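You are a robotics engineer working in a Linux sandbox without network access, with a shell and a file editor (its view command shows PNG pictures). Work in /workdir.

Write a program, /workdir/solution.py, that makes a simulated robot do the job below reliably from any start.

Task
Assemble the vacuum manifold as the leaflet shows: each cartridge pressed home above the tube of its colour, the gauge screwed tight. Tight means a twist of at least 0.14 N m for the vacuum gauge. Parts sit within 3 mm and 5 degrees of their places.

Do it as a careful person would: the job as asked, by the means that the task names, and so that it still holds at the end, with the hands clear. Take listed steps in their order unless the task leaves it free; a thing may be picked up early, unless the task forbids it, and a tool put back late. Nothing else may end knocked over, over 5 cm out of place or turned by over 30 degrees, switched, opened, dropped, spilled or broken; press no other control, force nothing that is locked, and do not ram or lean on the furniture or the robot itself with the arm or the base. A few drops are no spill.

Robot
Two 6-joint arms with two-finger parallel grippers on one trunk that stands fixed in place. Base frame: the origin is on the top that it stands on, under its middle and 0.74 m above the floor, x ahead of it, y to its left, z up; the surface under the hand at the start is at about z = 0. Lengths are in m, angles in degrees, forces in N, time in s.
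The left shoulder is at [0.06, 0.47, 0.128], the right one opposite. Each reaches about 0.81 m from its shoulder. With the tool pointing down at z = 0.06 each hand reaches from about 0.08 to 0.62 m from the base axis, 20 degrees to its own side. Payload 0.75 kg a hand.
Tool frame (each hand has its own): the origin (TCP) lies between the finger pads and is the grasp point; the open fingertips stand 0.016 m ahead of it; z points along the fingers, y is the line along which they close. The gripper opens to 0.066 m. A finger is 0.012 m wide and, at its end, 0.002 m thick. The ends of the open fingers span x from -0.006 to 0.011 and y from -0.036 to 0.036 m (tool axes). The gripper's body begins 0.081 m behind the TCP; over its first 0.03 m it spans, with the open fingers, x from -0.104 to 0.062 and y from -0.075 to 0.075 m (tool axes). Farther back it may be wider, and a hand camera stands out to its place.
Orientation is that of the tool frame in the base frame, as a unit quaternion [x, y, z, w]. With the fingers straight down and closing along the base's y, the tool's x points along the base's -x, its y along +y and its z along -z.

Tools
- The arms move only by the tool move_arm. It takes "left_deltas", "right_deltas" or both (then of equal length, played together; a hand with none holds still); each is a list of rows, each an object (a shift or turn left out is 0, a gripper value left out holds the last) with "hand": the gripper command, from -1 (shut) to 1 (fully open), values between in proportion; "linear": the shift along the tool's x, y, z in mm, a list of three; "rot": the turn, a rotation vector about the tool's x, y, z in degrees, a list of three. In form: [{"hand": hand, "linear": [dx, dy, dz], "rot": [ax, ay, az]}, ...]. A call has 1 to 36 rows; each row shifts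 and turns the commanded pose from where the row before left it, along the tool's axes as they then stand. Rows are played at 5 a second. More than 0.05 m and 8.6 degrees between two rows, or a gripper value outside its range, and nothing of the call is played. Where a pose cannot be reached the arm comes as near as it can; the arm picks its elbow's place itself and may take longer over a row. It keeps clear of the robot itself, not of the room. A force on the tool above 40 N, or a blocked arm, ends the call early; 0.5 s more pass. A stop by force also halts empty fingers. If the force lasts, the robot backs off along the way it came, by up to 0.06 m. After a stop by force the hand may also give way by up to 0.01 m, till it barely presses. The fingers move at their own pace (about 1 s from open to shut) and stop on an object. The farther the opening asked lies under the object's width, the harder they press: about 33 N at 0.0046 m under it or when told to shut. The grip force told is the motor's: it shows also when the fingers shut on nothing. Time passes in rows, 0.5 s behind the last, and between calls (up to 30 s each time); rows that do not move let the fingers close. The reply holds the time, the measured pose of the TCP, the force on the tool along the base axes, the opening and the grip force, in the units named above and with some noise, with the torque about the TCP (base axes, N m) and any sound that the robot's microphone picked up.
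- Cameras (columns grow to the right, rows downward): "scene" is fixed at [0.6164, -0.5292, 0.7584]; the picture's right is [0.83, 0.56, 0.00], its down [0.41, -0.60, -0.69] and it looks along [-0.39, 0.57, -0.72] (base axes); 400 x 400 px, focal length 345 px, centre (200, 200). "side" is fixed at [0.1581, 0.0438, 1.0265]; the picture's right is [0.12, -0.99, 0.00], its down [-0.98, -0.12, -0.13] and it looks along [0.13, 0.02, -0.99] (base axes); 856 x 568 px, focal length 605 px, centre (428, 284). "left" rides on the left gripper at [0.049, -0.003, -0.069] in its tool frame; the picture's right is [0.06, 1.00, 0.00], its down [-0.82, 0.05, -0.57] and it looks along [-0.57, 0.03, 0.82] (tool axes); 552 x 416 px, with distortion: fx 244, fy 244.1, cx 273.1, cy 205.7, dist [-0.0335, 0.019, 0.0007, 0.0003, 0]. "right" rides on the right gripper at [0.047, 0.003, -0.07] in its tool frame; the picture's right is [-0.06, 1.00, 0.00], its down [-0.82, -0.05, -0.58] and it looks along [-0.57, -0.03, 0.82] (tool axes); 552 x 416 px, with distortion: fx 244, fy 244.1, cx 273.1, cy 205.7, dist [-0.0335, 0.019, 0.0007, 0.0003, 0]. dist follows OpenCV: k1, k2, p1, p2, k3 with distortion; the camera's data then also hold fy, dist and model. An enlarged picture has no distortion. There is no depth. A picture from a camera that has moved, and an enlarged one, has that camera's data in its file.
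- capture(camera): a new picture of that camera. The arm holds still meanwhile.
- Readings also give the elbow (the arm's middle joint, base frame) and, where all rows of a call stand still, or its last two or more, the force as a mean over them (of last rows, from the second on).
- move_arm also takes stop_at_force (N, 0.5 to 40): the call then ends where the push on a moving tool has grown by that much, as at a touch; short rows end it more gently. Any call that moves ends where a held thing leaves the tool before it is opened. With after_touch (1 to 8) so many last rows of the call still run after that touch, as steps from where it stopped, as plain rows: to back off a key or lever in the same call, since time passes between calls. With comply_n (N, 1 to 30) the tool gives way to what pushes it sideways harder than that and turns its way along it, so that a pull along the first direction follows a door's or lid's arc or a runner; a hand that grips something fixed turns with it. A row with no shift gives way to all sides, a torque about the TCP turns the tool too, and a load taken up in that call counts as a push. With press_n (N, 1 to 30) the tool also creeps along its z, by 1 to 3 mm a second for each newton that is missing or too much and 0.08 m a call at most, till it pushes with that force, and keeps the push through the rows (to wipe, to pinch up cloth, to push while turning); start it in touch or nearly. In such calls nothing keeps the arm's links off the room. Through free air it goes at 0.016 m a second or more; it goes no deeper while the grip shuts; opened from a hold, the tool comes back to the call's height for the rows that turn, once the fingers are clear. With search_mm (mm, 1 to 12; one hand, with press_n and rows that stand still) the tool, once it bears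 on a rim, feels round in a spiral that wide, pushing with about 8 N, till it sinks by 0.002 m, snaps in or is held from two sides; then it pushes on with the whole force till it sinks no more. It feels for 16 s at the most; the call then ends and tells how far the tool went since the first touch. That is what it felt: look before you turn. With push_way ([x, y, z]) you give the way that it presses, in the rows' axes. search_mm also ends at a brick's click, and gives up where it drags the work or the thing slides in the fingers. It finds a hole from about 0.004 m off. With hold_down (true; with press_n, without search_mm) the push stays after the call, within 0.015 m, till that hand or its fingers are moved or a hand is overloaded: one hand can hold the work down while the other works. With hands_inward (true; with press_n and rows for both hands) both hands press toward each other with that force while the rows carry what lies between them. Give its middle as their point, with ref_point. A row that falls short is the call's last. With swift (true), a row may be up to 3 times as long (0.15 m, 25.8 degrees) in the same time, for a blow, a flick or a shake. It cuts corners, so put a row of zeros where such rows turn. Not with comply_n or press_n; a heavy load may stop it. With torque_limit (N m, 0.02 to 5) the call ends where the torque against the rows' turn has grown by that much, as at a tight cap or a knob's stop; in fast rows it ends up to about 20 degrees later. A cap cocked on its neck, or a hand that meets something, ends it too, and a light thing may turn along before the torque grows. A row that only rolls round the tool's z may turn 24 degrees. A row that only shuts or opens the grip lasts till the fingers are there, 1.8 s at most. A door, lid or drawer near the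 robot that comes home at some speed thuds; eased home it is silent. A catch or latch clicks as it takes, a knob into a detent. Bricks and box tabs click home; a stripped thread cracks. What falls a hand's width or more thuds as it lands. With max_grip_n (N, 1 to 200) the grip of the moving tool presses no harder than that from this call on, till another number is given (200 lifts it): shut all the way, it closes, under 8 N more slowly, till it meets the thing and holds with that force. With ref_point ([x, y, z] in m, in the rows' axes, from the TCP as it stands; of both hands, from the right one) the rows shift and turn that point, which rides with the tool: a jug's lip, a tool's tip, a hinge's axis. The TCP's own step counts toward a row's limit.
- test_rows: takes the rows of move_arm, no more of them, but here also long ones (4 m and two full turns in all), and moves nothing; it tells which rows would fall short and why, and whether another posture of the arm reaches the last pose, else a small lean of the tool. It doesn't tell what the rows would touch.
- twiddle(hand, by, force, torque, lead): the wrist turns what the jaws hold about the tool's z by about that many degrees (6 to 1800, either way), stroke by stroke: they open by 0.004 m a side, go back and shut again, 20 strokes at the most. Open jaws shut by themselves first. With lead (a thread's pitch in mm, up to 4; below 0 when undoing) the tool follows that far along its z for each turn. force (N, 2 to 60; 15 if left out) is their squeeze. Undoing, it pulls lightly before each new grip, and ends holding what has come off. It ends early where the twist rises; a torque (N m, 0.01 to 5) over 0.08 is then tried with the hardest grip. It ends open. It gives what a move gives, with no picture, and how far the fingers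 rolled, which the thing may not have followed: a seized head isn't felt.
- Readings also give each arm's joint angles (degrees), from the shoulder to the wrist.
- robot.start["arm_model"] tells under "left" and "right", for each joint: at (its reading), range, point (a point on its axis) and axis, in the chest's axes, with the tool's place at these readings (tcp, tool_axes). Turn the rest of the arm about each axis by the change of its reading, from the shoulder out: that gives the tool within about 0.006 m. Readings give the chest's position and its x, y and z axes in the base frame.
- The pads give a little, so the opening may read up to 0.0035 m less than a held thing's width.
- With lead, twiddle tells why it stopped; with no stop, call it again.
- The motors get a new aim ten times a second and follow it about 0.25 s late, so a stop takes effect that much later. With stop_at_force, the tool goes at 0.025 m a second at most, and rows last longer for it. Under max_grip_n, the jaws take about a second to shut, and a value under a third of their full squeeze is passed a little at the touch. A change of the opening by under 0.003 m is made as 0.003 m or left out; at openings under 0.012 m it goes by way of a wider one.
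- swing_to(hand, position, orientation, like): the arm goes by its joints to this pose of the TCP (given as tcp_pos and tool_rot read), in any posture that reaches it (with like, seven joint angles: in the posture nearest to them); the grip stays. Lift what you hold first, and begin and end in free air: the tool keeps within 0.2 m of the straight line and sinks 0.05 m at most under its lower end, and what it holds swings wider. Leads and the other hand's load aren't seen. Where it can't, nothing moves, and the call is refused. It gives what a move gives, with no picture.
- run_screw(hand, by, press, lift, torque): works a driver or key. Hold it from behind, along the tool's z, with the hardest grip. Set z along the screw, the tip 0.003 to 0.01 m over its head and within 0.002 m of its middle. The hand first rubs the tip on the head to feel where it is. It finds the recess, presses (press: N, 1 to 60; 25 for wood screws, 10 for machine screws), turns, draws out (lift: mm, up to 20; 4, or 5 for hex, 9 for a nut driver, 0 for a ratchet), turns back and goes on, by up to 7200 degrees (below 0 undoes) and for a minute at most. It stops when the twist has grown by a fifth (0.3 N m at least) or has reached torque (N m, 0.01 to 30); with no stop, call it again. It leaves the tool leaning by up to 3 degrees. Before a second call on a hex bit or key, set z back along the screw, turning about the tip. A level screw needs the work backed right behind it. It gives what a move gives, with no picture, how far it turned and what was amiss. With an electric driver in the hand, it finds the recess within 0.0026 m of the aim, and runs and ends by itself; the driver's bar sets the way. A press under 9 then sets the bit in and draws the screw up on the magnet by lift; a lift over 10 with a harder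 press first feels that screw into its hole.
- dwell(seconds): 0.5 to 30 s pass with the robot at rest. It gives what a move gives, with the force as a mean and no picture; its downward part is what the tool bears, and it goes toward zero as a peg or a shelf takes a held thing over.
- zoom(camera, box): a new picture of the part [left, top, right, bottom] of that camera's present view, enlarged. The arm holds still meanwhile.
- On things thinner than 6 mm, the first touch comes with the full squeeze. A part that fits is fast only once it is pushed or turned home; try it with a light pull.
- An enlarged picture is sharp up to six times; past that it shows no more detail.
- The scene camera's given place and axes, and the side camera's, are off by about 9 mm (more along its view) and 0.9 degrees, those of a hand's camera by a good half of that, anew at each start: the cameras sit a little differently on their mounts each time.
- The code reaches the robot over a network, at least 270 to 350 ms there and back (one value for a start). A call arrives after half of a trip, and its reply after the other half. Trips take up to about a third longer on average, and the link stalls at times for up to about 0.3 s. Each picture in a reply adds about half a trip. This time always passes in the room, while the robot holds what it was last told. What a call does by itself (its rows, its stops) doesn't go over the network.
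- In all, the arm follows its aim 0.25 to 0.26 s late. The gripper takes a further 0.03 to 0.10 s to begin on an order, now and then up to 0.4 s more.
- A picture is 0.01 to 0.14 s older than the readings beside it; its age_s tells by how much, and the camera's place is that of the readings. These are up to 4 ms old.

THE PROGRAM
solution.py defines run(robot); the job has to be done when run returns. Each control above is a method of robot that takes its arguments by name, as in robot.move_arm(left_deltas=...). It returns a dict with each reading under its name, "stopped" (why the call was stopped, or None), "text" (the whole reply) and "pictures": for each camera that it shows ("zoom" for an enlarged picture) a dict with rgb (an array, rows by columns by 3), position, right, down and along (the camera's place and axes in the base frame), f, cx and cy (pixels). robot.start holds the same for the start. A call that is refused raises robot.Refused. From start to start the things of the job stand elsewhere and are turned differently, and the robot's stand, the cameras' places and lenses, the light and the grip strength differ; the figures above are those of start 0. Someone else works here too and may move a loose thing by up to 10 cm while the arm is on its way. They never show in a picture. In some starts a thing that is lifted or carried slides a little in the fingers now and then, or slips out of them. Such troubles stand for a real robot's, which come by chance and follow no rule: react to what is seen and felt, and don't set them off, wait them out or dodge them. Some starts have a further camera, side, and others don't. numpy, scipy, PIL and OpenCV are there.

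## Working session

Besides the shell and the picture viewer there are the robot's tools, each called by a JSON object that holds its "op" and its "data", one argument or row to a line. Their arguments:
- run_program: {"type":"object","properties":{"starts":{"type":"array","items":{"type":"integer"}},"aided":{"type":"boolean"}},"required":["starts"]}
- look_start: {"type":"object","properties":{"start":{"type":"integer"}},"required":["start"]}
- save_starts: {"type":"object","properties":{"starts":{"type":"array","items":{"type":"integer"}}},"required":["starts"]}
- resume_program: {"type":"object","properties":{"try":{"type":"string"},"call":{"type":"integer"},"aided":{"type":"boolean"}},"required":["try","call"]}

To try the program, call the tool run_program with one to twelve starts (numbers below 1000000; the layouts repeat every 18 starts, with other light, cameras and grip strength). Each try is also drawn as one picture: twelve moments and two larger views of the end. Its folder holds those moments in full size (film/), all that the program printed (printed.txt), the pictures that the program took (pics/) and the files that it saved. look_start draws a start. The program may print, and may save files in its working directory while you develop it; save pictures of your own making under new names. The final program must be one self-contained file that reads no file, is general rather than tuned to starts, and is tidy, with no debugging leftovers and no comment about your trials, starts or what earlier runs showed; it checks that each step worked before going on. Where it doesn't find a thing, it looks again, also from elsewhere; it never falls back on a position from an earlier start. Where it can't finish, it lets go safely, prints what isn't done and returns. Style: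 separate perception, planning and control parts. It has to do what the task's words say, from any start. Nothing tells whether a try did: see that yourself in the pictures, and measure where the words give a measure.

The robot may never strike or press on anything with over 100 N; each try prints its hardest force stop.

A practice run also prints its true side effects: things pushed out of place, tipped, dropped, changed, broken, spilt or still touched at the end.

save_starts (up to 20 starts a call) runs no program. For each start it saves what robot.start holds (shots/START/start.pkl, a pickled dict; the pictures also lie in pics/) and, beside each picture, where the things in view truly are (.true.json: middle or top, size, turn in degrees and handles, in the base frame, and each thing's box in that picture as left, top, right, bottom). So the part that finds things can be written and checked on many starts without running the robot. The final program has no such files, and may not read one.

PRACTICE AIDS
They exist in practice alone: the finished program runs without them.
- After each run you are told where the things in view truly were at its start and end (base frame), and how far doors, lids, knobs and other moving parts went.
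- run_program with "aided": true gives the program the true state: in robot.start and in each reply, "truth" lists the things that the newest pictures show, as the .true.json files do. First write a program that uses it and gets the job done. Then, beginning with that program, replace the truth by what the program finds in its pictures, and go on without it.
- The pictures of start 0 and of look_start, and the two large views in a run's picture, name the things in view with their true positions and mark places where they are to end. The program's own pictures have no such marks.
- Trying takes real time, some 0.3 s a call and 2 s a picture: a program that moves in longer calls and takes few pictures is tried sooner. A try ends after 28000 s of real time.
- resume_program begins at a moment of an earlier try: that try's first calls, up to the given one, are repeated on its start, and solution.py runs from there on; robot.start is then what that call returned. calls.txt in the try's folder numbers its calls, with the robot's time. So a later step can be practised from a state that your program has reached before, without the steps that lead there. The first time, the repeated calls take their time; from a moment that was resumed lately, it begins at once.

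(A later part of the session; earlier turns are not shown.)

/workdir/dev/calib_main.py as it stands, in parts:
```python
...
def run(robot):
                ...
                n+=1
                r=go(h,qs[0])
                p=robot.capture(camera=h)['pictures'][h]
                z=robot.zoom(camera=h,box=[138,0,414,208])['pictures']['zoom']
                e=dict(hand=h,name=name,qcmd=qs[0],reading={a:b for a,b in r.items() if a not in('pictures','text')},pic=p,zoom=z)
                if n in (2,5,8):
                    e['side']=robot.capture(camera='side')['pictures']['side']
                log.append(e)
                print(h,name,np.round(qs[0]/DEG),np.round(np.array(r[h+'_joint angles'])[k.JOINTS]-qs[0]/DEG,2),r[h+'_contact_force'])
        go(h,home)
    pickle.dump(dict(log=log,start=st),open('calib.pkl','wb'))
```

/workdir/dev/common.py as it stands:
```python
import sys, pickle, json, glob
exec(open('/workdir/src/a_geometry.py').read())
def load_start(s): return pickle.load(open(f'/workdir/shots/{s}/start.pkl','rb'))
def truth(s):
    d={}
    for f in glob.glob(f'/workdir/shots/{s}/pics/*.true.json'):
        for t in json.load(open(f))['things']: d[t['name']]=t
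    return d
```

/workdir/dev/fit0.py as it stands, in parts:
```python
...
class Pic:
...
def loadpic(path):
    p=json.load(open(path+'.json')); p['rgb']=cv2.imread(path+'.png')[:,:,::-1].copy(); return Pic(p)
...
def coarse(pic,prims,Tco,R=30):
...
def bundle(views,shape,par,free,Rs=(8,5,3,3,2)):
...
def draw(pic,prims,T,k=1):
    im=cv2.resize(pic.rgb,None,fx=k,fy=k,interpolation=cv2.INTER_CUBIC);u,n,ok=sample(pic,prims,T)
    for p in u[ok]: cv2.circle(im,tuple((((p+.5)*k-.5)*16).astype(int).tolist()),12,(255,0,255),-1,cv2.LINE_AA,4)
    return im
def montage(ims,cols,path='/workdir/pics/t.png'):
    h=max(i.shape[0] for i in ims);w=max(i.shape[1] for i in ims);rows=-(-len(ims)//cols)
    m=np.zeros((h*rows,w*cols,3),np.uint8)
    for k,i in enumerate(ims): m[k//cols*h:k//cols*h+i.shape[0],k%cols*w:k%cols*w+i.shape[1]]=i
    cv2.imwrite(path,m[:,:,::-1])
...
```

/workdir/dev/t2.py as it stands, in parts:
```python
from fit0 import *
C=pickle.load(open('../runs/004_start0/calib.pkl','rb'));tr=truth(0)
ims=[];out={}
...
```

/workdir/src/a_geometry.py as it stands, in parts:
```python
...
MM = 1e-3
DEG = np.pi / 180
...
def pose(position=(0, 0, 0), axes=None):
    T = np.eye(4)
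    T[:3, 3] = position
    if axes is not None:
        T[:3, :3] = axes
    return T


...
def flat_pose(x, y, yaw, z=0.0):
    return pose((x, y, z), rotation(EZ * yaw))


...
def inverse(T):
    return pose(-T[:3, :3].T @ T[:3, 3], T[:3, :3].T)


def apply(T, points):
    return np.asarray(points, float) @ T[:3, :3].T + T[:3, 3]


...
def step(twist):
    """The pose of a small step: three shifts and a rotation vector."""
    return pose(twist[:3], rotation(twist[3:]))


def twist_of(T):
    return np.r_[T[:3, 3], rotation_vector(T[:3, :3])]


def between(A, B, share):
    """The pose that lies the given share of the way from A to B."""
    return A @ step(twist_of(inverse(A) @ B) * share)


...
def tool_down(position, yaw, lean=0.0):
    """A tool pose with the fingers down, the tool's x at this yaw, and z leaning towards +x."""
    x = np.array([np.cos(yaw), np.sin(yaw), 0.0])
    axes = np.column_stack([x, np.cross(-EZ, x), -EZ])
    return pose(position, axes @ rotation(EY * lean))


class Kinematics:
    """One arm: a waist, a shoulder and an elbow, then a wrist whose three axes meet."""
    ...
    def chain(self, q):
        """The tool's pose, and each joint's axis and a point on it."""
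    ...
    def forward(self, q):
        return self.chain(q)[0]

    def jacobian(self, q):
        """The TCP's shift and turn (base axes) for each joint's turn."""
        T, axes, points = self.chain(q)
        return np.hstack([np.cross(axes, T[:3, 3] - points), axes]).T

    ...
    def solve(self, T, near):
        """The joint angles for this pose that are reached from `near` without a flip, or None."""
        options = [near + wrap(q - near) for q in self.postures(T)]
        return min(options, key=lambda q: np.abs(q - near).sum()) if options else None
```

View /workdir/pics/t.png

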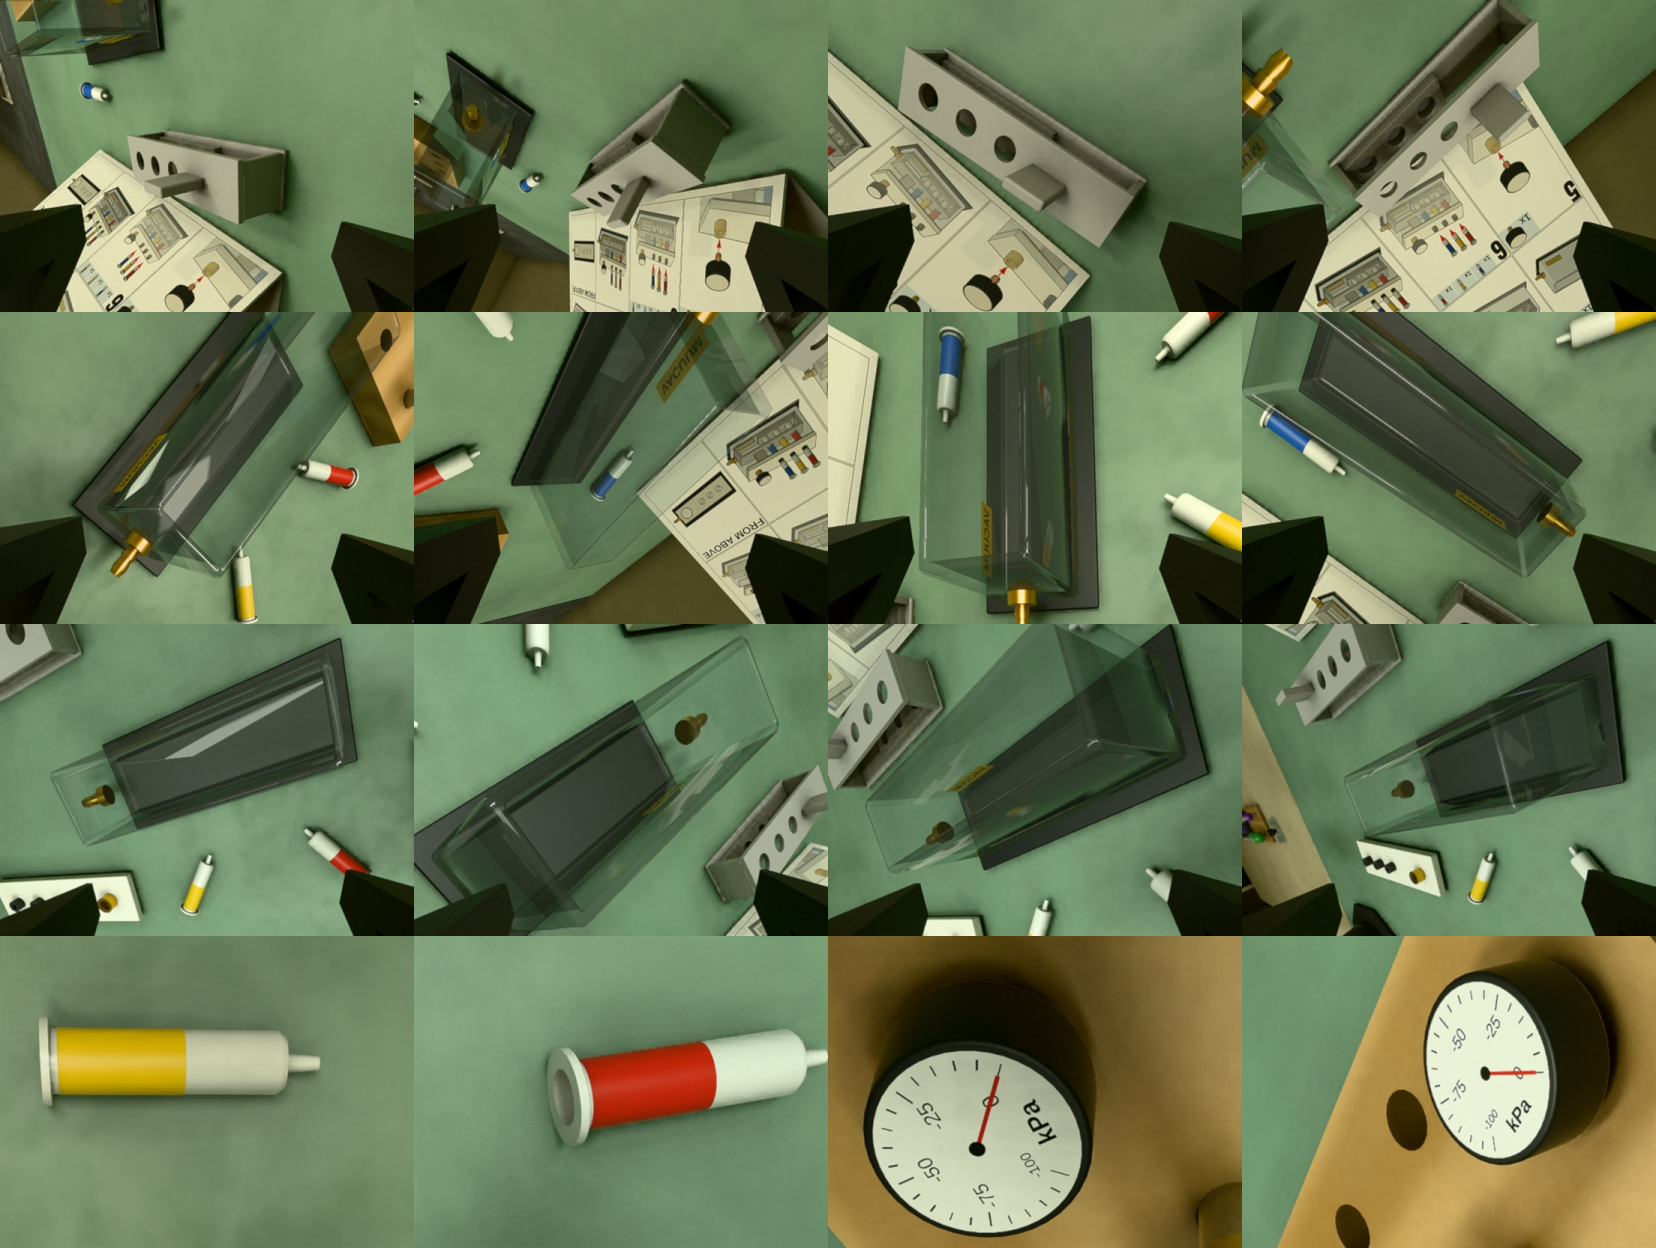

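```bash
cd /workdir/dev && cat >> fit0.py <<'EOF'
def rack(p):
    o=[('box',-p['L'],p['L'],-p['W'],p['W'],p['t0'],p['t1']),('box',-p['L'],p['L'],-p['W'],p['W'],0,p['b1']),
       ('box',p['e0'],p['e1'],-p['ew'],p['ew'],p['b1'],p['t0']),('box',-p['e1'],-p['e0'],-p['ew'],p['ew'],p['b1'],p['t0']),
       ('box',p['a0'],p['a1'],-p['aw'],p['aw'],p['t1'],p['az']),('box',-p['e0'],p['m1'],-p['mw'],p['mw'],p['mz0'],p['mz1'])]
    for i in range(3): o+=[('circ',p['x0']-34*i,0,p['t1'],p['hr']),('circ',p['x0']-34*i,0,p['mz1'],p['hr2'])]
    return o
RACK=dict(L=92.5,W=21.5,t0=49,t1=53,b1=4,e0=88,e1=92,ew=21,a0=19,a1=47,aw=3,az=83,m1=16,mw=20,mz0=14,mz1=22,x0=0,hr=9,hr2=9)
def tank(p):
    return [('box',-p['L'],p['L'],-p['W'],p['W'],0,p['h']),('glass',-p['l'],p['l'],-p['w'],p['w'],p['h'],p['H']),('glass',-p['li'],p['li'],-p['wi'],p['wi'],p['f'],p['H'])]
TANK=dict(L=110,W=42,h=4,l=100,w=29,H=106,li=95,wi=24,f=9)
def cart(p):
    return [('cyl',0,0,p['r'],p['b0'],p['f0']),('cyl',0,0,p['fr'],p['f0'],71),('cyl',0,0,p['tr'],0,p['b0']),('circ',0,0,p['c0'],p['r']),('circ',0,0,p['c1'],p['r']),('circ',0,0,71,p['ir'])]
CART=dict(r=7.8,b0=8,f0=69,fr=10.5,tr=1.9,c0=34,c1=67,ir=6.5)
OFF={'left':([1.6,-0.32,0.32,-2.74,-0.76,2.54],[-1.88,9.23,0.62,0.02,0.04,-0.03]),'right':([-2.29,0.29,-0.56,3.89,1.88,-0.6],[-4.45,-3.47,-0.44,-0.27,0.07,0.1])}
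def corrected(st,e):
    h=e['hand'];k=Kinematics(st['arm_model'][h],np.array(st['chest position']))
    q=np.array(e['reading'][h+'_joint angles'])[k.JOINTS]*DEG;Tc=Pic(e['zoom']).T
    return k.forward(q+np.array(OFF[h][0])*DEG)@inverse(k.forward(q))@Tc@step(np.array(OFF[h][1])*np.r_[[MM]*3,[DEG]*3])
EOF
cat > t6.py <<'EOF'
from fit0 import *
C=pickle.load(open('../runs/005_start0/calib.pkl','rb'));tr=truth(0);st=C['start']
ims=[]
for name,shape,par,free,dx in (('collection rack',rack,RACK,['W','t0','t1','b1','e0','e1','ew','a0','a1','aw','az','m1','mw','mz0','mz1','x0','hr','hr2'],0),('manifold tank',tank,TANK,['L','h','l','w','H','li','wi','f'],-9)):
    t=tr[name];W=flat_pose(*t['centre'][:2],t['yaw']*DEG)@pose([dx*MM,0,0]);views=[]
    es=[e for e in C['log'] if e['name']==name]
    for e in es:
        pic=Pic(e['zoom']);T=inverse(corrected(st,e))@W
        if dx==0:
            T=coarse(pic,shape(par),T,12)
        views+=bundle([(pic,T)],lambda p:shape(p)[:(1 if dx else 9)],par,[],(8,5))[0] if dx==0 else [(pic,T)]
    if dx==0:
        views,par,r=bundle(views,shape,par,free,(6,5,4,3,2))
        print({k:round(float(v),2) for k,v in par.items()},r)
        for e,(pic,T) in zip(es,views): print((twist_of(inverse(W)@corrected(st,e)@T)/np.r_[[MM]*3,[DEG]*3]).round(1)); e['Tco']=T
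    ims+=[draw(p,shape(par),T) for p,T in (views[3:8:2] if dx==0 else [views[i] for i in (4,11,12)])]
montage(ims,3)
pickle.dump(C,open('calib1.pkl','wb'))
EOF
time python3 t6.py
```

```text
{'L': 92.5, 'W': 21.28, 't0': 44.83, 't1': 44.78, 'b1': 0.45, 'e0': 86.91, 'e1': 91.82, 'ew': 21.31, 'a0': 21.98, 'a1': 51.59, 'aw': 2.23, 'az': 77.63, 'm1': 17.8, 'mw': 19.53, 'mz0': 11.92, 'mz1': 12.63, 'x0': 0.08, 'hr': 8.46, 'hr2': 8.89} 0.22652080916903033
[-3.  -1.5  1.5 -2.1  0.3 -1. ]
[-5.  -1.7  3.1 -1.5  0.9 -0.5]
[-3.6 -1.6  2.2 -1.3 -0.2 -0.8]
[-2.3 -2.3  1.9 -1.5 -0.2  0. ]
[-3.4 -2.6  4.1 -2.  -0.4 -0.7]
[-3.3 -1.   2.  -2.4 -0.1 -0.9]
[-4.1 -2.7  0.2 -4.1  2.1 -1.7]
[-2.5  0.9  3.4 -1.1 -0.1 -1.6]
real	0m23.952s
user	0m26.616s
sys	0m0.240s
```

View /workdir/pics/t.png

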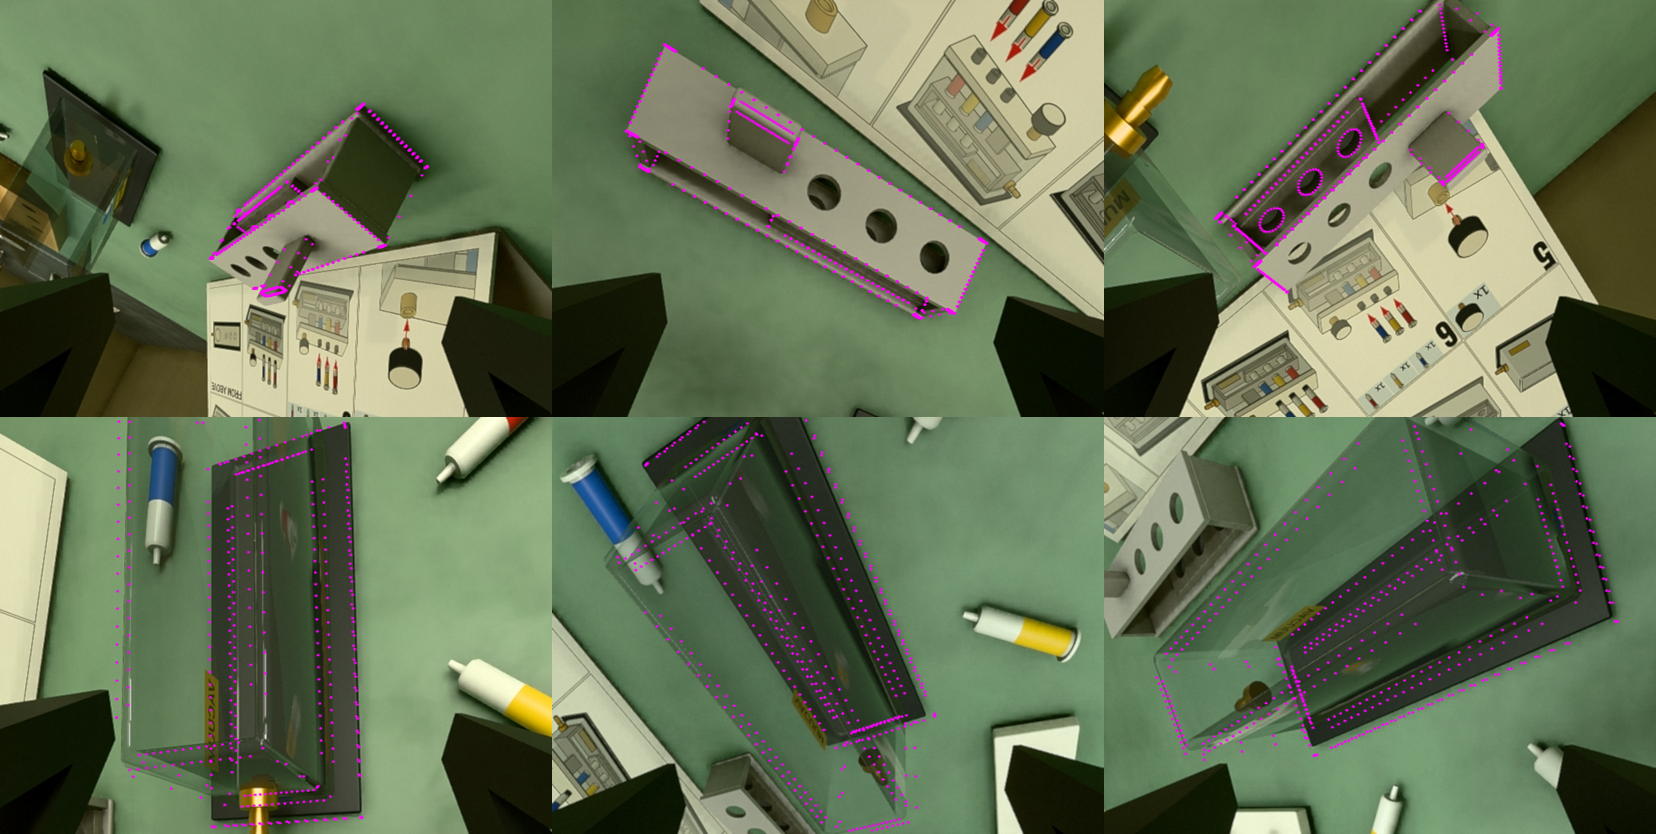

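```bash
cd /workdir/dev && cat > t7.py <<'EOF'
from fit0 import *
C=pickle.load(open('../runs/005_start0/calib.pkl','rb'));tr=truth(0);st=C['start'];t1=truth(1)
def Wf(t,dx=0): return flat_pose(*t['centre'][:2],t['yaw']*DEG)@pose([dx*MM,0,0])
P='../runs/002_start1/pics/%03d_zoom'
ims=[]
par=dict(RACK,t0=45,t1=48,b1=3,a0=22,a1=52,aw=3,az=83,hr=8.6,hr2=8.6,mz0=11,mz1=17,m1=17,ew=21,e0=88,e1=92,mw=19.5)
views=[]
for pic,W in ((loadpic(P%8),Wf(t1['collection rack'])),(loadpic(P%9),Wf(t1['collection rack'])),(Pic(C['fixed']['collection rack','scene']),Wf(tr['collection rack']))):
    T=coarse(pic,rack(par),inverse(pic.T)@W,70);views+=bundle([(pic,T)],rack,par,[],(8,5,3))[0]
for (p,T),k in zip(views,(1.4,2,2)):
    im=draw(p,rack(par),T,k);ims.append((np.clip((im/255.)**0.7,0,1)*255).astype(np.uint8))
ims[0]=ims[0][:,380:900];ims[1]=ims[1][200:650];ims[2]=ims[2][:,150:650]
m=np.zeros((800,520+800+500,3),np.uint8);m[:795,:520]=ims[0];m[:450,520:1320]=ims[1];m[:,1320:]=ims[2];montage([m],1)
# tank
par=dict(TANK,L=107);views=[]
for e in [e for e in C['log'] if e['name']=='manifold tank']:
    pic=Pic(e['zoom']);views.append((pic,inverse(corrected(st,e))@Wf(tr['manifold tank'],-12)))
for pic,W in ((loadpic(P%6),Wf(t1['manifold tank'],-12)),(loadpic(P%7),Wf(t1['manifold tank'],-12)),(Pic(C['fixed']['manifold tank','scene']),Wf(tr['manifold tank'],-12)),(Pic(C['fixed']['manifold tank','side']),Wf(tr['manifold tank'],-12))):
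    views.append((pic,coarse(pic,tank(par)[:1],inverse(pic.T)@W,60)))
views,par,r=bundle(views,lambda p:tank(p)[:1],par,['L'],(8,5,3));print(par,r)
views,par,r=bundle(views,lambda p:tank(p)[:2],par,['L','l','w'],(4,3,3,2));print(par,r)
ims=[draw(p,tank(par),T,k) for (p,T),k in ((views[-4],1),(views[-1],1),(views[4],1.4),(views[8],1.4))]
montage([(np.clip((im/255.)**0.7,0,1)*255).astype(np.uint8) for im in ims],2,'/workdir/pics/t2.png')
pickle.dump([v[1] for v in views],open('tankviews.pkl','wb'))
EOF
time python3 t7.py
```

```text
{'L': np.float64(108.77951586341791), 'W': 42, 'h': 4, 'l': 100, 'w': 29, 'H': 106, 'li': 95, 'wi': 24, 'f': 9} 0.25720470853640715
{'L': np.float64(108.76339873141139), 'W': 42, 'h': 4, 'l': np.float64(99.84591744130839), 'w': np.float64(28.83437474950817), 'H': 106, 'li': 95, 'wi': 24, 'f': 9} 0.3436232773894995
real	0m42.387s
user	0m48.498s
sys	0m0.516s
```

View /workdir/pics/t.png

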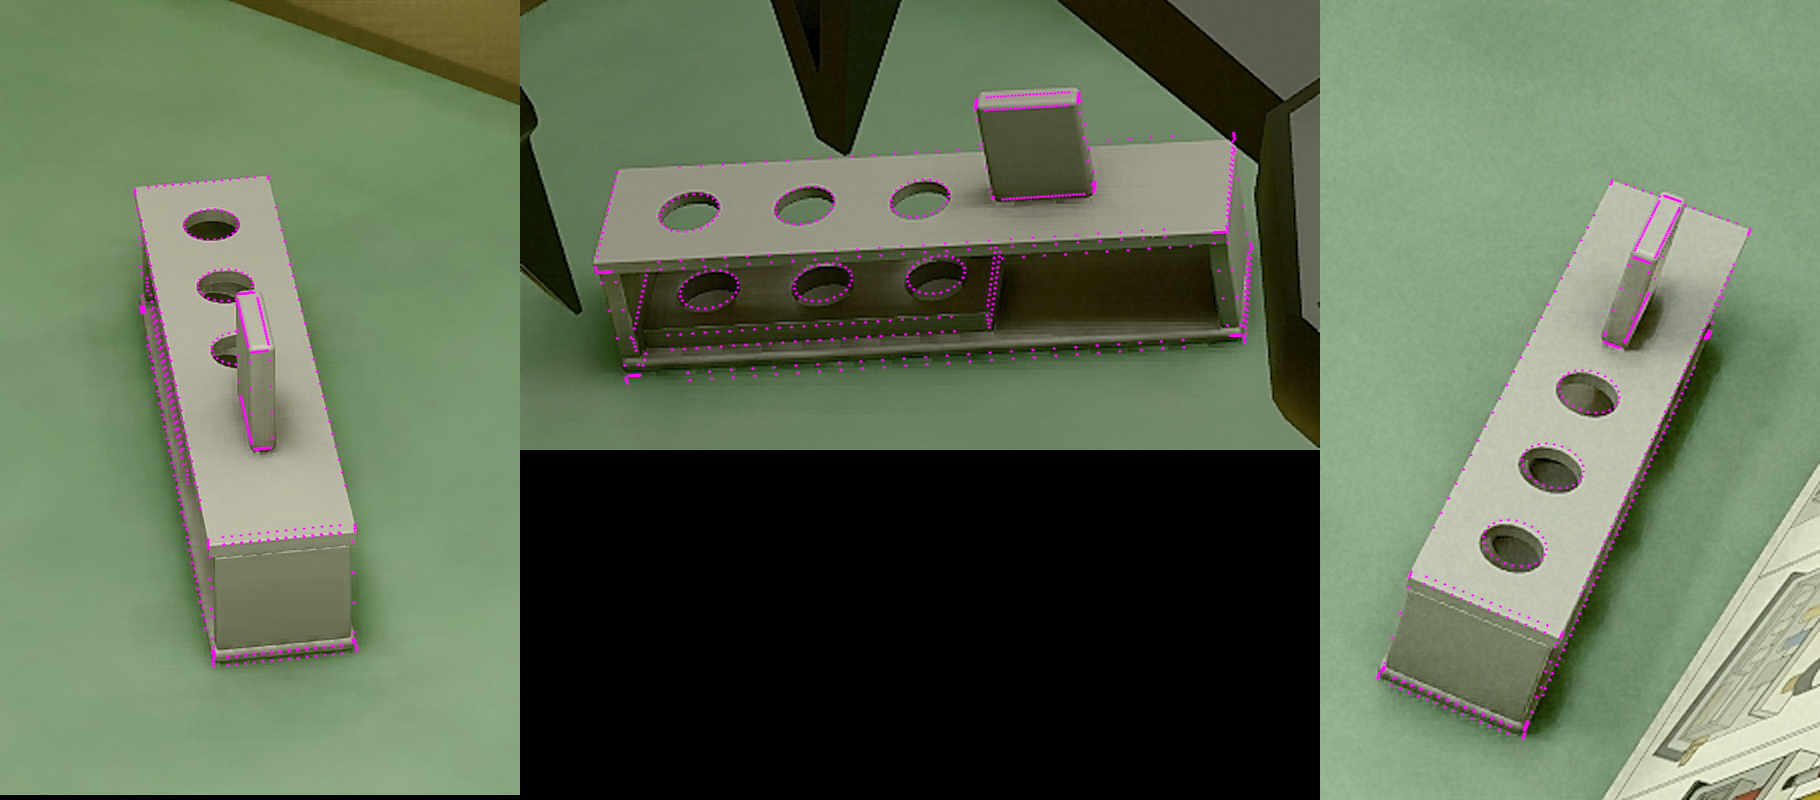

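View /workdir/pics/t2.png

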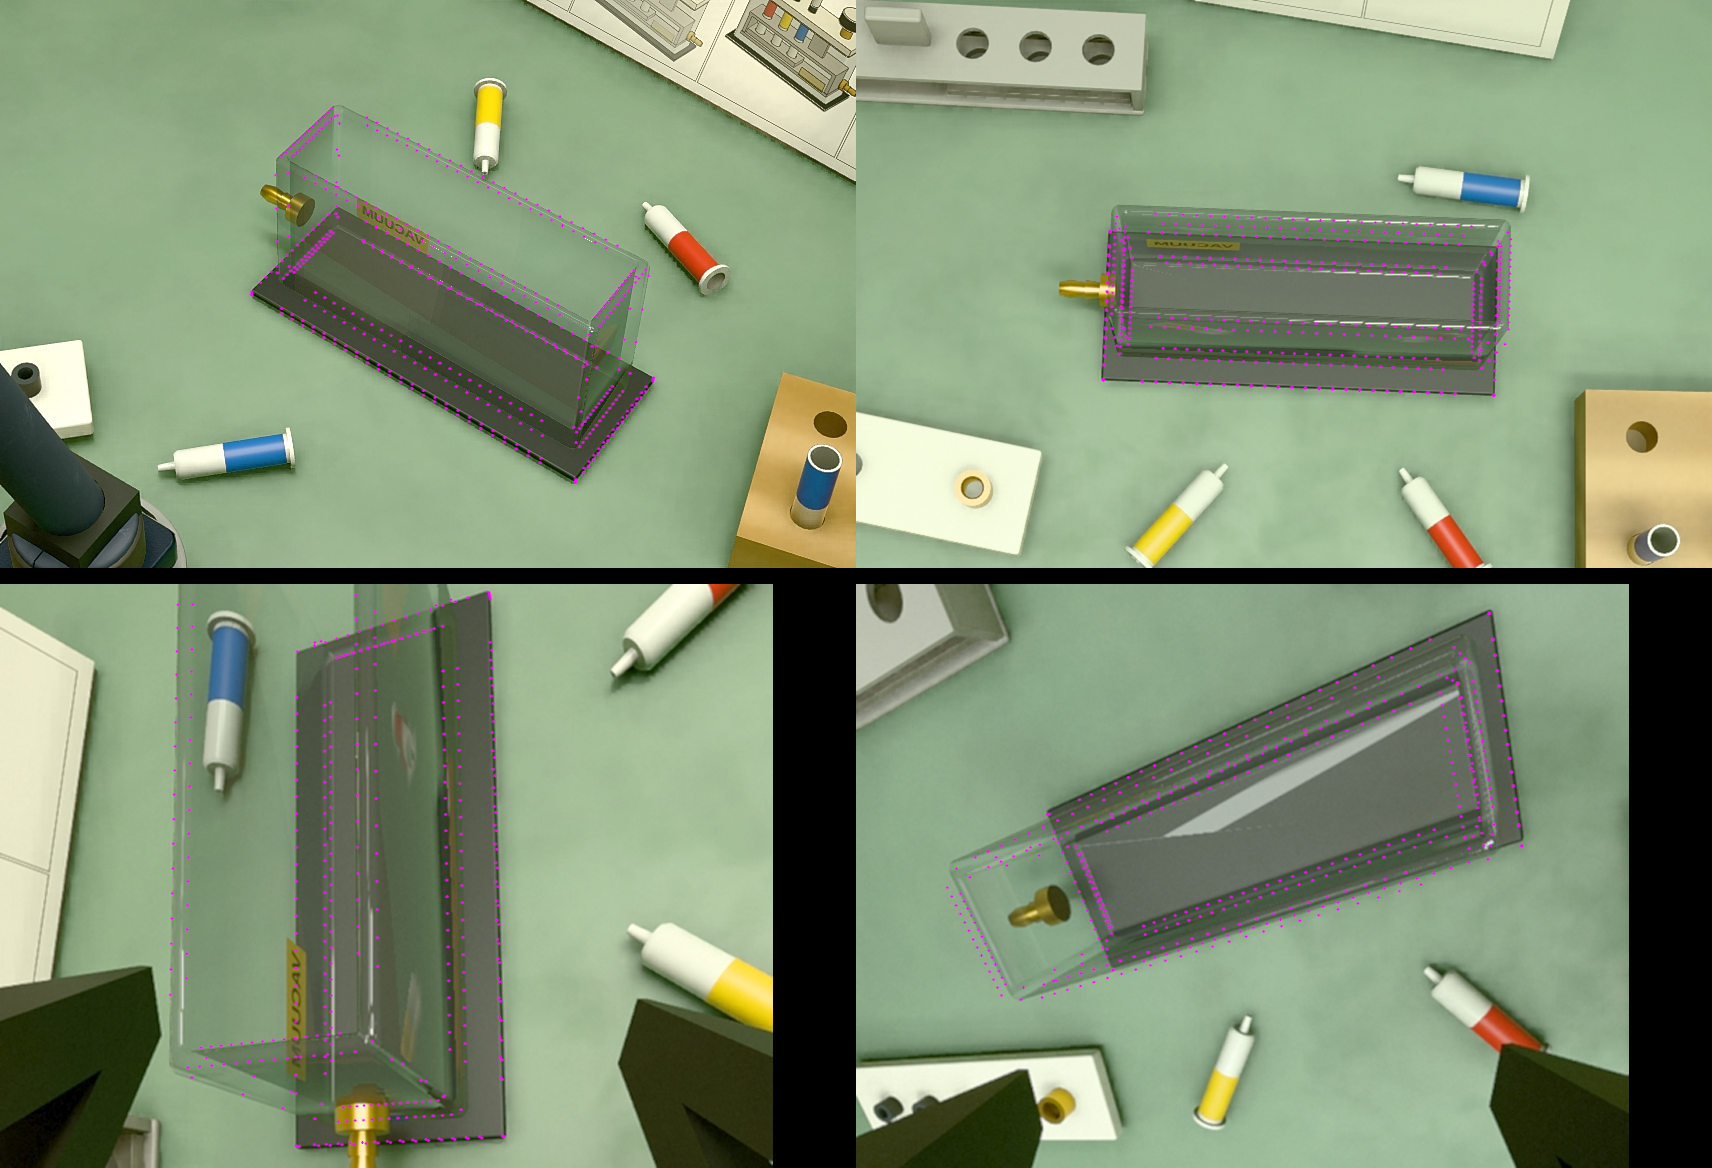

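```bash
cd /workdir/dev && cat > t8.py <<'EOF'
from fit0 import *
import matplotlib; matplotlib.use('Agg')
import matplotlib.pyplot as plt
fig,ax=plt.subplots(2,6,figsize=(18,6))
for hi,h in enumerate(('left','right')):
    E=[];Tq=[];G=[]
    for f in ('../runs/004_start0/calib.pkl','../runs/005_start0/calib.pkl'):
        C=pickle.load(open(f,'rb'));st=C['start'];k=Kinematics(st['arm_model'][h],np.array(st['chest position']))
        for e in C['log']:
            if e['hand']!=h: continue
            r=e['reading'];q=np.array(r[h+'_joint angles'])[k.JOINTS]*DEG
            w=np.r_[r.get(h+'_mean force',r[h+'_contact_force']),r[h+'_ft_torque']]
            T,a,pt=k.chain(q)
            masses=[((pt[1]+pt[2])/2,0.8,1),((pt[2]+pt[3])/2,0.7,2),(apply(T,[-0.01,0,-0.12]),0.8,5)]
            G.append([sum(np.cross(c-pt[j],[0,0,-9.81*m])@a[j] for c,m,l in masses if l>=j) for j in range(6)])
            E.append((e['qcmd']-q)/DEG);Tq.append(-k.jacobian(q).T@w)
    E=np.array(E);Tq=np.array(Tq);G=np.array(G)
    for j in range(6):
        ax[hi,j].scatter(Tq[:,j],E[:,j],c=G[:,j]);ax[hi,j].grid()
        A=np.c_[Tq[:,j],G[:,j],np.ones(len(E))];x=np.linalg.lstsq(A,E[:,j],rcond=None)[0];print(h,j,x,(A@x-E[:,j]).std(),np.median(np.abs(Tq[:,j])))
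plt.tight_layout();plt.savefig('../pics/t.png',dpi=80)
EOF
python3 t8.py
```

```text
Traceback (most recent call last):
  File "/workdir/dev/t8.py", line 2, in <module>
    import matplotlib; matplotlib.use('Agg')
    ^^^^^^^^^^^^^^^^^
ModuleNotFoundError: No module named 'matplotlib'
```

```bash
cd /workdir/dev && sed -i '/matplotlib/d; /plt\./d; s/ax\[hi,j\].scatter.*/pass/' t8.py && cat >> t8.py <<'EOF'
    if h=='right':
        for j in range(6):
            o=np.argsort(Tq[:,j]);print(j,' '.join('%.2f:%.2f'%(Tq[i,j],E[i,j]) for i in o))
EOF
python3 t8.py
```

```text
left 0 [0.0022 0.     0.0208] 0.2105882054192384 0.2672691586357596
left 1 [-0.1811 -0.0164 -0.6667] 0.5080438709619725 0.4115310843345586
left 2 [ 0.1435 -0.1765 -0.0485] 0.33593376446729567 2.0909135665747294
left 3 [ 0.1375 -1.0701 -0.015 ] 0.14592420997360384 0.12916527334717764
left 4 [-0.0594 -0.5075  0.1299] 0.28726138210898283 1.283087883140161
left 5 [ 2.1604 -4.1338  0.1419] 0.20268099065297546 0.027240511309667335
right 0 [-0.0872  0.     -0.1009] 0.15875062832084988 0.22197912547332105
right 1 [ 0.0792 -0.0938 -0.3019] 0.61474307431066 0.6064541184424538
right 2 [ 0.131   0.7101 -2.949 ] 0.2424423295829707 2.345144335537423
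right 3 [ 0.3561 -1.7214  0.0517] 0.11283557567567225 0.09131024791156783
right 4 [-0.0469 -0.6681  0.0915] 0.16671773998371237 1.3616074120004662
right 5 [ 2.8809  5.761  -0.0659] 0.3041748030320147 0.022824847621589713
0 -0.61:-0.33 -0.57:-0.16 -0.43:-0.18 -0.35:-0.20 -0.24:0.02 -0.13:-0.08 -0.13:-0.18 -0.10:-0.10 -0.09:-0.12 0.01:-0.01 0.01:0.20 0.01:0.13 0.07:-0.03 0.09:0.01 0.15:0.09 0.21:-0.15 0.22:0.12 0.25:-0.20 0.31:-0.21 0.34:-0.03 0.41:-0.27 0.90:-0.53 1.52:-0.26
1 -1.95:-0.60 -1.43:-1.93 -1.17:-1.08 -0.79:-0.16 -0.78:-0.15 -0.73:0.00 -0.72:-1.85 -0.68:-0.45 -0.64:-0.21 -0.62:-1.07 -0.61:-1.60 -0.43:0.14 -0.26:-1.10 -0.26:-1.31 -0.20:-1.07 -0.13:-1.11 -0.03:-0.41 0.06:-1.93 0.20:-0.42 0.21:0.13 0.23:-0.74 0.32:-0.29 1.26:-0.21
2 -4.11:-0.44 -3.18:-0.95 -2.93:-0.94 -2.87:-0.95 -2.79:-1.50 -2.54:-1.10 -2.53:-0.87 -1.59:-0.74 -0.80:-0.36 -0.71:-0.88 0.81:-0.50 0.87:-0.45 1.14:-0.28 1.48:0.09 2.18:-0.33 2.30:-0.32 2.33:-0.33 2.34:0.21 2.35:-0.10 2.42:-0.20 2.56:0.02 2.58:-0.35 3.36:0.32
3 -0.31:0.89 -0.31:0.38 -0.13:0.25 -0.12:0.64 -0.11:-0.20 -0.11:0.17 -0.09:0.09 -0.09:-0.16 -0.09:0.17 -0.05:0.00 -0.03:0.29 -0.02:0.04 -0.01:-0.10 -0.00:0.01 0.01:0.12 0.02:0.20 0.05:-0.08 0.06:-0.03 0.09:0.03 0.10:0.46 0.14:-0.17 0.23:0.40 0.27:0.39
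4 -3.07:-0.19 -1.82:-0.05 -1.79:0.52 -1.69:0.25 -1.66:0.24 -1.31:0.15 -1.26:0.26 -0.66:0.29 -0.66:0.15 -0.53:-0.01 0.22:-0.29 0.74:0.12 0.94:-0.08 0.98:-0.04 1.15:-0.18 1.16:-0.07 1.36:-0.48 1.49:0.12 1.53:0.02 1.54:-0.08 1.60:-0.03 2.02:-0.00 2.32:-0.30
5 -0.06:-0.46 -0.06:-0.65 -0.05:-0.00 -0.04:-0.33 -0.04:0.12 -0.02:-0.19 -0.02:-0.50 -0.02:-0.25 -0.02:-0.04 -0.01:0.29 0.00:-0.42 0.00:-0.12 0.01:-0.21 0.02:-0.12 0.02:0.32 0.02:0.38 0.02:0.63 0.03:0.11 0.03:-0.27 0.05:0.02 0.05:0.39 0.05:-0.04 0.06:-0.87
```

```bash
cd /workdir && cat > dev/exp_stiff.py <<'EOF'
import pickle
np.set_printoptions(precision=2,suppress=True,linewidth=170)
def run(robot):
    st=robot.start; h='right'; log=[]
    k=Kinematics(st['arm_model'][h],np.array(st['chest position']))
    Q=lambda r:np.array(r[h+'_joint angles'])[k.JOINTS]*DEG
    S=[Q(st)]
    def go(q,tag='',n=None,**kw):
        q0=S[0]
        n=n or int(max(np.abs(q-q0).max()/(3*DEG),2))+1
        Ts=[k.forward(q0+(q-q0)*(0.5-0.5*np.cos(np.pi*i/n))) for i in range(n+1)]
        rows=[]
        for A,B in zip(Ts,Ts[1:]):
            d=twist_of(inverse(A)@B); m=int(max(np.linalg.norm(d[:3])/0.045,np.linalg.norm(d[3:])/(8*DEG)))+1
            P=[between(A,B,j/m) for j in range(m+1)]
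            for a,b in zip(P,P[1:]):
                d=twist_of(inverse(a)@b)
                rows.append({'linear':(d[:3]/MM).tolist(),'rot':(d[3:]/DEG).tolist()})
        rows+= [{},{},{}]
        for i in range(0,len(rows),36):
            r=robot.move_arm(**{h+'_deltas':rows[i:i+36]},**kw)
            if r['stopped']: print('STOP',r['stopped'])
        S[0]=q
        log.append((tag,q,{a:b for a,b in r.items() if a!='pictures'}))
        if tag: print(tag,'e',(q-Q(r))/DEG,'p',np.array(r[h+'_tcp_pos'])*1000,'F',r.get(h+'_mean force'),r[h+'_ft_torque'])
        return r
    robot.move_arm(right_deltas=[{'hand':-1}])
    for T in (tool_down([0.28,-0.3,0.2],np.pi),tool_down([0.26,0.02,0.17],-1.95),tool_down([0.3,0.15,0.19],-1.95,-55*DEG)):
        q=k.solve(T,S[0]); print(q/DEG); go(q,'arrive')
        for s in (1,-1,1,-1):
            go(q+s*1.5*DEG*np.array([1,-1,1,1,1,1]),'loop%+d'%s)
        go(q)
    K=np.array([43,265,227,10,37,10.])
    for lean in (0,40):
        T=tool_down([0.14,-0.08,0.25],-1.77,-lean*DEG); go(k.solve(T,S[0]))
        T=tool_down([0.14,-0.08,0.04],-1.77,-lean*DEG); q=k.solve(T,S[0]); go(q,'above')
        for z in (30,22,14,8):
            T[2,3]=z*MM; q=k.solve(T,S[0]); r=go(q,'z%d'%z)
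        qm=Q(r); J=k.jacobian(qm)
        for F in (4,8,12,16,20,10,0):
            r=go(q+J.T@np.array([0,0,-F,0,0,0])/K,'F%d'%F,n=5)
            if F in (4,20): log.append(('pic',robot.capture(camera='right')['pictures']['right']))
        T[2,3]=0.25; go(k.solve(T,S[0]))
    pickle.dump(log,open('log.pkl','wb'))
EOF
cat src/a_geometry.py dev/exp_stiff.py > solution.py
```

```text
(no output)
```

{"op": "run_program", "data": {
  "starts": [0]
}}

```text
start 0: the program ran to its end; ended at 134 s after 51 calls; force stops 0; side effects: none; picture: runs/006_start0/film.png
truly, at the start (base frame, m): manifold tank middle [0.391, 0.036, 0.053], turned 95.0 degrees; collection rack middle [0.508, 0.219, 0.042], turned 94.0 degrees; manifold lid middle [0.276, 0.257, 0.016], turned -95.0 degrees; red collection tube middle [0.287, -0.218, 0.042], turned -84.0 degrees; yellow collection tube middle [0.292, -0.268, 0.042], turned -84.0 degrees; blue collection tube middle [0.282, -0.168, 0.042], turned -84.0 degrees; vacuum gauge middle [0.327, -0.32, 0.04], turned -84.0 degrees; red cartridge middle [0.285, -0.063, 0.009], turned 41.0 degrees; yellow cartridge middle [0.273, 0.076, 0.008], turned 50.0 degrees; blue cartridge middle [0.473, -0.055, 0.009], turned 89.0 degrees; cartridge stand middle [0.32, -0.245, 0.016], turned -84.0 degrees; leaflet middle [0.659, 0.108, 0.133], turned -92.0 degrees
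truly, at the end (base frame, m): manifold tank middle [0.391, 0.036, 0.053], turned 95.0 degrees; collection rack middle [0.508, 0.219, 0.042], turned 94.0 degrees; manifold lid middle [0.276, 0.257, 0.016], turned -95.0 degrees; red collection tube middle [0.287, -0.218, 0.042], turned -84.0 degrees; yellow collection tube middle [0.292, -0.268, 0.042], turned -84.0 degrees; blue collection tube middle [0.282, -0.168, 0.042], turned -84.0 degrees; vacuum gauge middle [0.327, -0.32, 0.04], turned -84.0 degrees; red cartridge middle [0.285, -0.063, 0.009], turned 41.0 degrees; yellow cartridge middle [0.273, 0.076, 0.008], turned 50.0 degrees; blue cartridge middle [0.473, -0.055, 0.009], turned 89.0 degrees; cartridge stand middle [0.32, -0.245, 0.016], turned -84.0 degrees; leaflet middle [0.659, 0.108, 0.133], turned -92.0 degrees
 [-0.18, 0.12, -0.04]
z14 e [  7.99  -2.45   5.18   4.7    0.17 -11.4 ] p [215.3 -71.4  19.5] F [0.36, 1.57, 3.77] [-0.17, 0.13, -0.08]
z8 e [  7.89  -1.97   5.39   4.7   -0.52 -11.4 ] p [215.4 -71.1  17.7] F [-1.3, -0.89, 15.38] [-0.5, 0.3, -0.06]
F4 e [  7.99  -1.4    5.36   4.75   0.04 -11.3 ] p [215.3 -71.3  17.7] F [-0.74, -1.37, 17.65] [-0.35, 0.13, 0.02]
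F8 e [  7.99  -1.03   5.62   4.9    0.1  -11.3 ] p [215.2 -71.2  17.7] F [-1.81, -4.56, 22.26] [-0.25, 0.1, 0.02]
F12 e [  8.19  -0.66   5.78   4.85   0.16 -11.1 ] p [215.3 -71.3  17.7] F [0.57, 1.31, 26.86] [-0.57, 0.25, 0.01]
F16 e [  8.39  -0.29   6.04   4.6    0.32 -10.9 ] p [215.4 -71.4  17.6] F [-1.4, -6.5, 26.41] [-0.02, 0.04, 0.06]
F20 e [  8.49   0.08   6.31   4.55   0.38 -10.9 ] p [215.4 -71.5  17.6] F [-0.18, -4.35, 29.69] [-0.06, 0.08, 0.07]
F10 e [  8.39  -0.85   5.65   4.32   0.13 -11.3 ] p [215.5 -71.5  17.6] F [-0.22, -1.66, 22.63] [-0.28, 0.27, -0.12]
F0 e [  7.79  -1.77   5.09   5.1   -0.02 -11.9 ] p [215.2 -71.1  17.9] F [-1.78, -4.06, 10.42] [0.06, 0.0, -0.01]
above e [  4.5   -3.36   4.44  67.47 -11.34 -74.29] p [214.7 -72.6  48.1] F [0.13, 1.11, 2.3] [-0.02, -0.15, -0.24]
z30 e [   4.6    -3.46    4.41  107.74  -13.96 -114.96] p [214.4 -72.6  36.6] F [1.26, 0.92, 2.74] [-0.07, 0.24, 0.07]
z22 e [   4.6    -3.36    4.62  116.26  -16.46 -123.59] p [214.3 -71.8  28.7] F [1.08, 0.79, 2.87] [-0.08, 0.26, 0.06]
z14 e [   4.6    -3.33    4.69  123.27  -18.86 -130.5 ] p [214.  -72.   20.4] F [0.51, 1.04, 2.9] [-0.08, 0.24, 0.08]
z8 e [   4.6    -2.86    4.76  127.78  -21.1  -135.11] p [214.6 -70.8  17.5] F [-1.58, -4.42, 9.43] [-0.1, 0.27, 0.04]
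F4 e [   4.6    -2.59    5.06  129.65  -22.07 -136.71] p [214.7 -70.3  17.6] F [-3.91, -8.84, 13.65] [-0.03, 0.02, -0.04]
F8 e [   4.5    -2.42    5.17  132.02  -23.44 -139.01] p [214.7 -69.9  17.4] F [-2.38, -8.95, 15.96] [-0.18, 0.17, 0.16]
F12 e [   4.6    -2.16    5.28  135.09  -24.4  -142.31] p [214.9 -69.8  17.2] F [-2.95, -8.63, 18.01] [-0.17, 0.25, 0.06]
F16 e [   4.6    -1.79    5.38  137.06  -25.47 -143.91] p [214.8 -70.   17.1] F [-4.57, -11.37, 22.02] [-0.23, 0.24, -0.01]
F20 e [   4.5    -1.52    5.39  138.63  -26.84 -145.71] p [215.  -70.   16.9] F [-5.1, -12.86, 25.83] [-0.17, 0.21, -0.04]
F10 e [   4.3    -2.34    5.22  133.06  -24.47 -140.51] p [215.2 -69.5  17.2] F [-3.37, -7.57, 13.25] [0.12, -0.25, -0.05]
F0 e [   4.4    -3.16    5.26  126.68  -21.4  -133.81] p [215.2 -68.7  17.7] F [-0.88, -0.82, 4.65] [0.15, -0.23, -0.02]
```

```bash
cd /workdir && head -24 runs/006_start0/printed.txt | cut -c1-150; python3 -c "
import pickle
for e in pickle.load(open('runs/006_start0/log.pkl','rb')):
    if e[0]!='pic':
        t=[l for l in e[2]['text'].split('\n') if not l.startswith(('left_','right_','chest','time_s','right joints'))]
        if t: print(e[0],t)
"
```

```text
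[ 37.67 -14.99 111.4    0.    83.59  37.67]
arrive e [-0.13 -0.49  0.3  -0.2  -0.21 -0.23] p [ 280.2 -298.8  199.3] F [6.33, 5.57, 3.55] [-0.18, 0.15, -0.01]
loop+1 e [ 0.07 -0.29  0.2   0.    0.49  0.07] p [ 264.2 -297.1  199.4] F [6.07, 4.55, 1.89] [0.04, -0.19, -0.02]
loop-1 e [-0.03  0.71 -0.7  -0.5  -0.11 -0.23] p [ 293.7 -303.2  200.5] F [-5.62, -3.92, -2.92] [-0.1, 0.25, -0.03]
loop+1 e [ 0.17 -0.09 -0.1  -0.1   0.39  0.27] p [ 263.  -298.3  198.2] F [5.59, 4.71, 1.44] [0.19, -0.11, -0.02]
loop-1 e [ 0.27  0.61 -0.6  -0.6  -0.11  0.17] p [ 294.8 -303.6  200.6] F [-5.59, -3.87, -3.37] [-0.07, 0.21, -0.02]
[67.78 38.18 43.63  0.   98.19 -0.49]
arrive e [ 7.28  0.98  1.03  1.6  -0.51 -8.89] p [325.2 -11.6 184.7] F [-0.57, -30.78, 2.64] [3.51, 0.01, -1.5]
STOP stopped in row 3 (right hand): the arm was blocked (hand on the other arm); the commanded pose is now the measured one
loop+1 e [ 8.78 -0.02  1.83  3.2   0.79 -7.79] p [323.7 -14.5 185.2] F None [-0.32, 0.31, -0.08]
loop-1 e [ 8.98  1.38  0.23  3.    1.29 -7.29] p [366.9 -20.9 179.4] F [-7.41, -11.99, -3.67] [-0.08, 0.22, -0.03]
loop+1 e [ 9.18 -1.62  2.93  3.3   1.09 -7.69] p [330.3 -11.9 176.7] F [10.95, 17.41, 3.96] [0.24, -0.14, -0.07]
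loop-1 e [ 9.08  0.98  1.03  2.8   0.49 -7.19] p [366.9 -21.5 179.4] F [-9.35, -14.37, -4.96] [-0.16, 0.17, 0.01]
[69.01 30.96 68.65 -1.4  25.4   1.69]
arrive e [  8.81  -1.74   2.35  19.7   -0.8  -20.21] p [422.4  97.9 192.2] F [8.97, 15.39, 0.39] [-0.19, 0.25, 0.01]
loop+1 e [  9.91  -2.44   3.05  18.4   -0.6  -19.51] p [412.6  96.8 189.5] F [10.63, 14.92, -2.69] [0.4, -0.03, 0.21]
loop-1 e [  9.01   0.46   1.15  19.9   -1.1  -20.01] p [440.3  88.6 207. ] F [-6.35, -11.27, -1.27] [-0.16, 0.17, -0.12]
loop+1 e [ 10.01  -2.14   2.95  18.8   -0.2  -19.81] p [413.6  96.3 193.4] F [10.16, 13.37, -1.58] [0.46, -0.02, 0.19]
loop-1 e [  9.11   0.86   0.65  19.7   -0.4  -19.71] p [440.5  87.8 210. ] F [-6.4, -11.91, -1.17] [0.23, -0.02, 0.07]
above e [  7.69  -2.39   4.77   4.4    0.61 -11.1 ] p [213.4 -72.1  45. ] F [0.21, 1.57, 3.68] [-0.19, 0.17, -0.06]
z30 e [  7.79  -2.47   4.84   4.5    0.53 -11.2 ] p [213.8 -71.7  35.2] F [0.44, 1.77, 4.04] [-0.14, 0.13, -0.06]
z22 e [  7.79  -2.22   4.83   4.6    0.19 -11.4 ] p [213.5 -72.6  28.2] F [0.26, 1.26, 3.55] [-0.18, 0.12, -0.04]
z14 e [  7.99  -2.45   5.18   4.7    0.17 -11.4 ] p [215.3 -71.4  19.5] F [0.36, 1.57, 3.77] [-0.17, 0.13, -0.08]
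z8 e [  7.89  -1.97   5.39   4.7   -0.52 -11.4 ] p [215.4 -71.1  17.7] F [-1.3, -0.89, 15.38] [-0.5, 0.3, -0.06]
loop+1 ['stops so far: 1', 'stopped in row 3 (right hand): the arm was blocked (hand on the other arm); the commanded pose is now the measured one']
loop-1 ['stops so far: 1']
loop+1 ['stops so far: 1']
loop-1 ['stops so far: 1']
 ['stops so far: 1']
arrive ['stops so far: 1']
loop+1 ['stops so far: 1']
loop-1 ['stops so far: 1']
loop+1 ['stops so far: 1']
loop-1 ['stops so far: 1']
 ['stops so far: 1']
 ['stops so far: 1']
above ['stops so far: 1']
z30 ['stops so far: 1']
z22 ['stops so far: 1']
z14 ['stops so far: 1']
z8 ['stops so far: 1']
F4 ['stops so far: 1']
F8 ['stops so far: 1']
F12 ['stops so far: 1']
F16 ['stops so far: 1']
F20 ['stops so far: 1']
F10 ['stops so far: 1']
F0 ['stops so far: 1']
 ['stops so far: 1']
 ['stops so far: 1']
above ['stops so far: 1']
z30 ['stops so far: 1']
z22 ['stops so far: 1']
z14 ['stops so far: 1']
z8 ['stops so far: 1']
F4 ['stops so far: 1']
F8 ['stops so far: 1']
F12 ['stops so far: 1']
F16 ['stops so far: 1']
F20 ['stops so far: 1']
F10 ['stops so far: 1']
F0 ['stops so far: 1']
 ['stops so far: 1']
```

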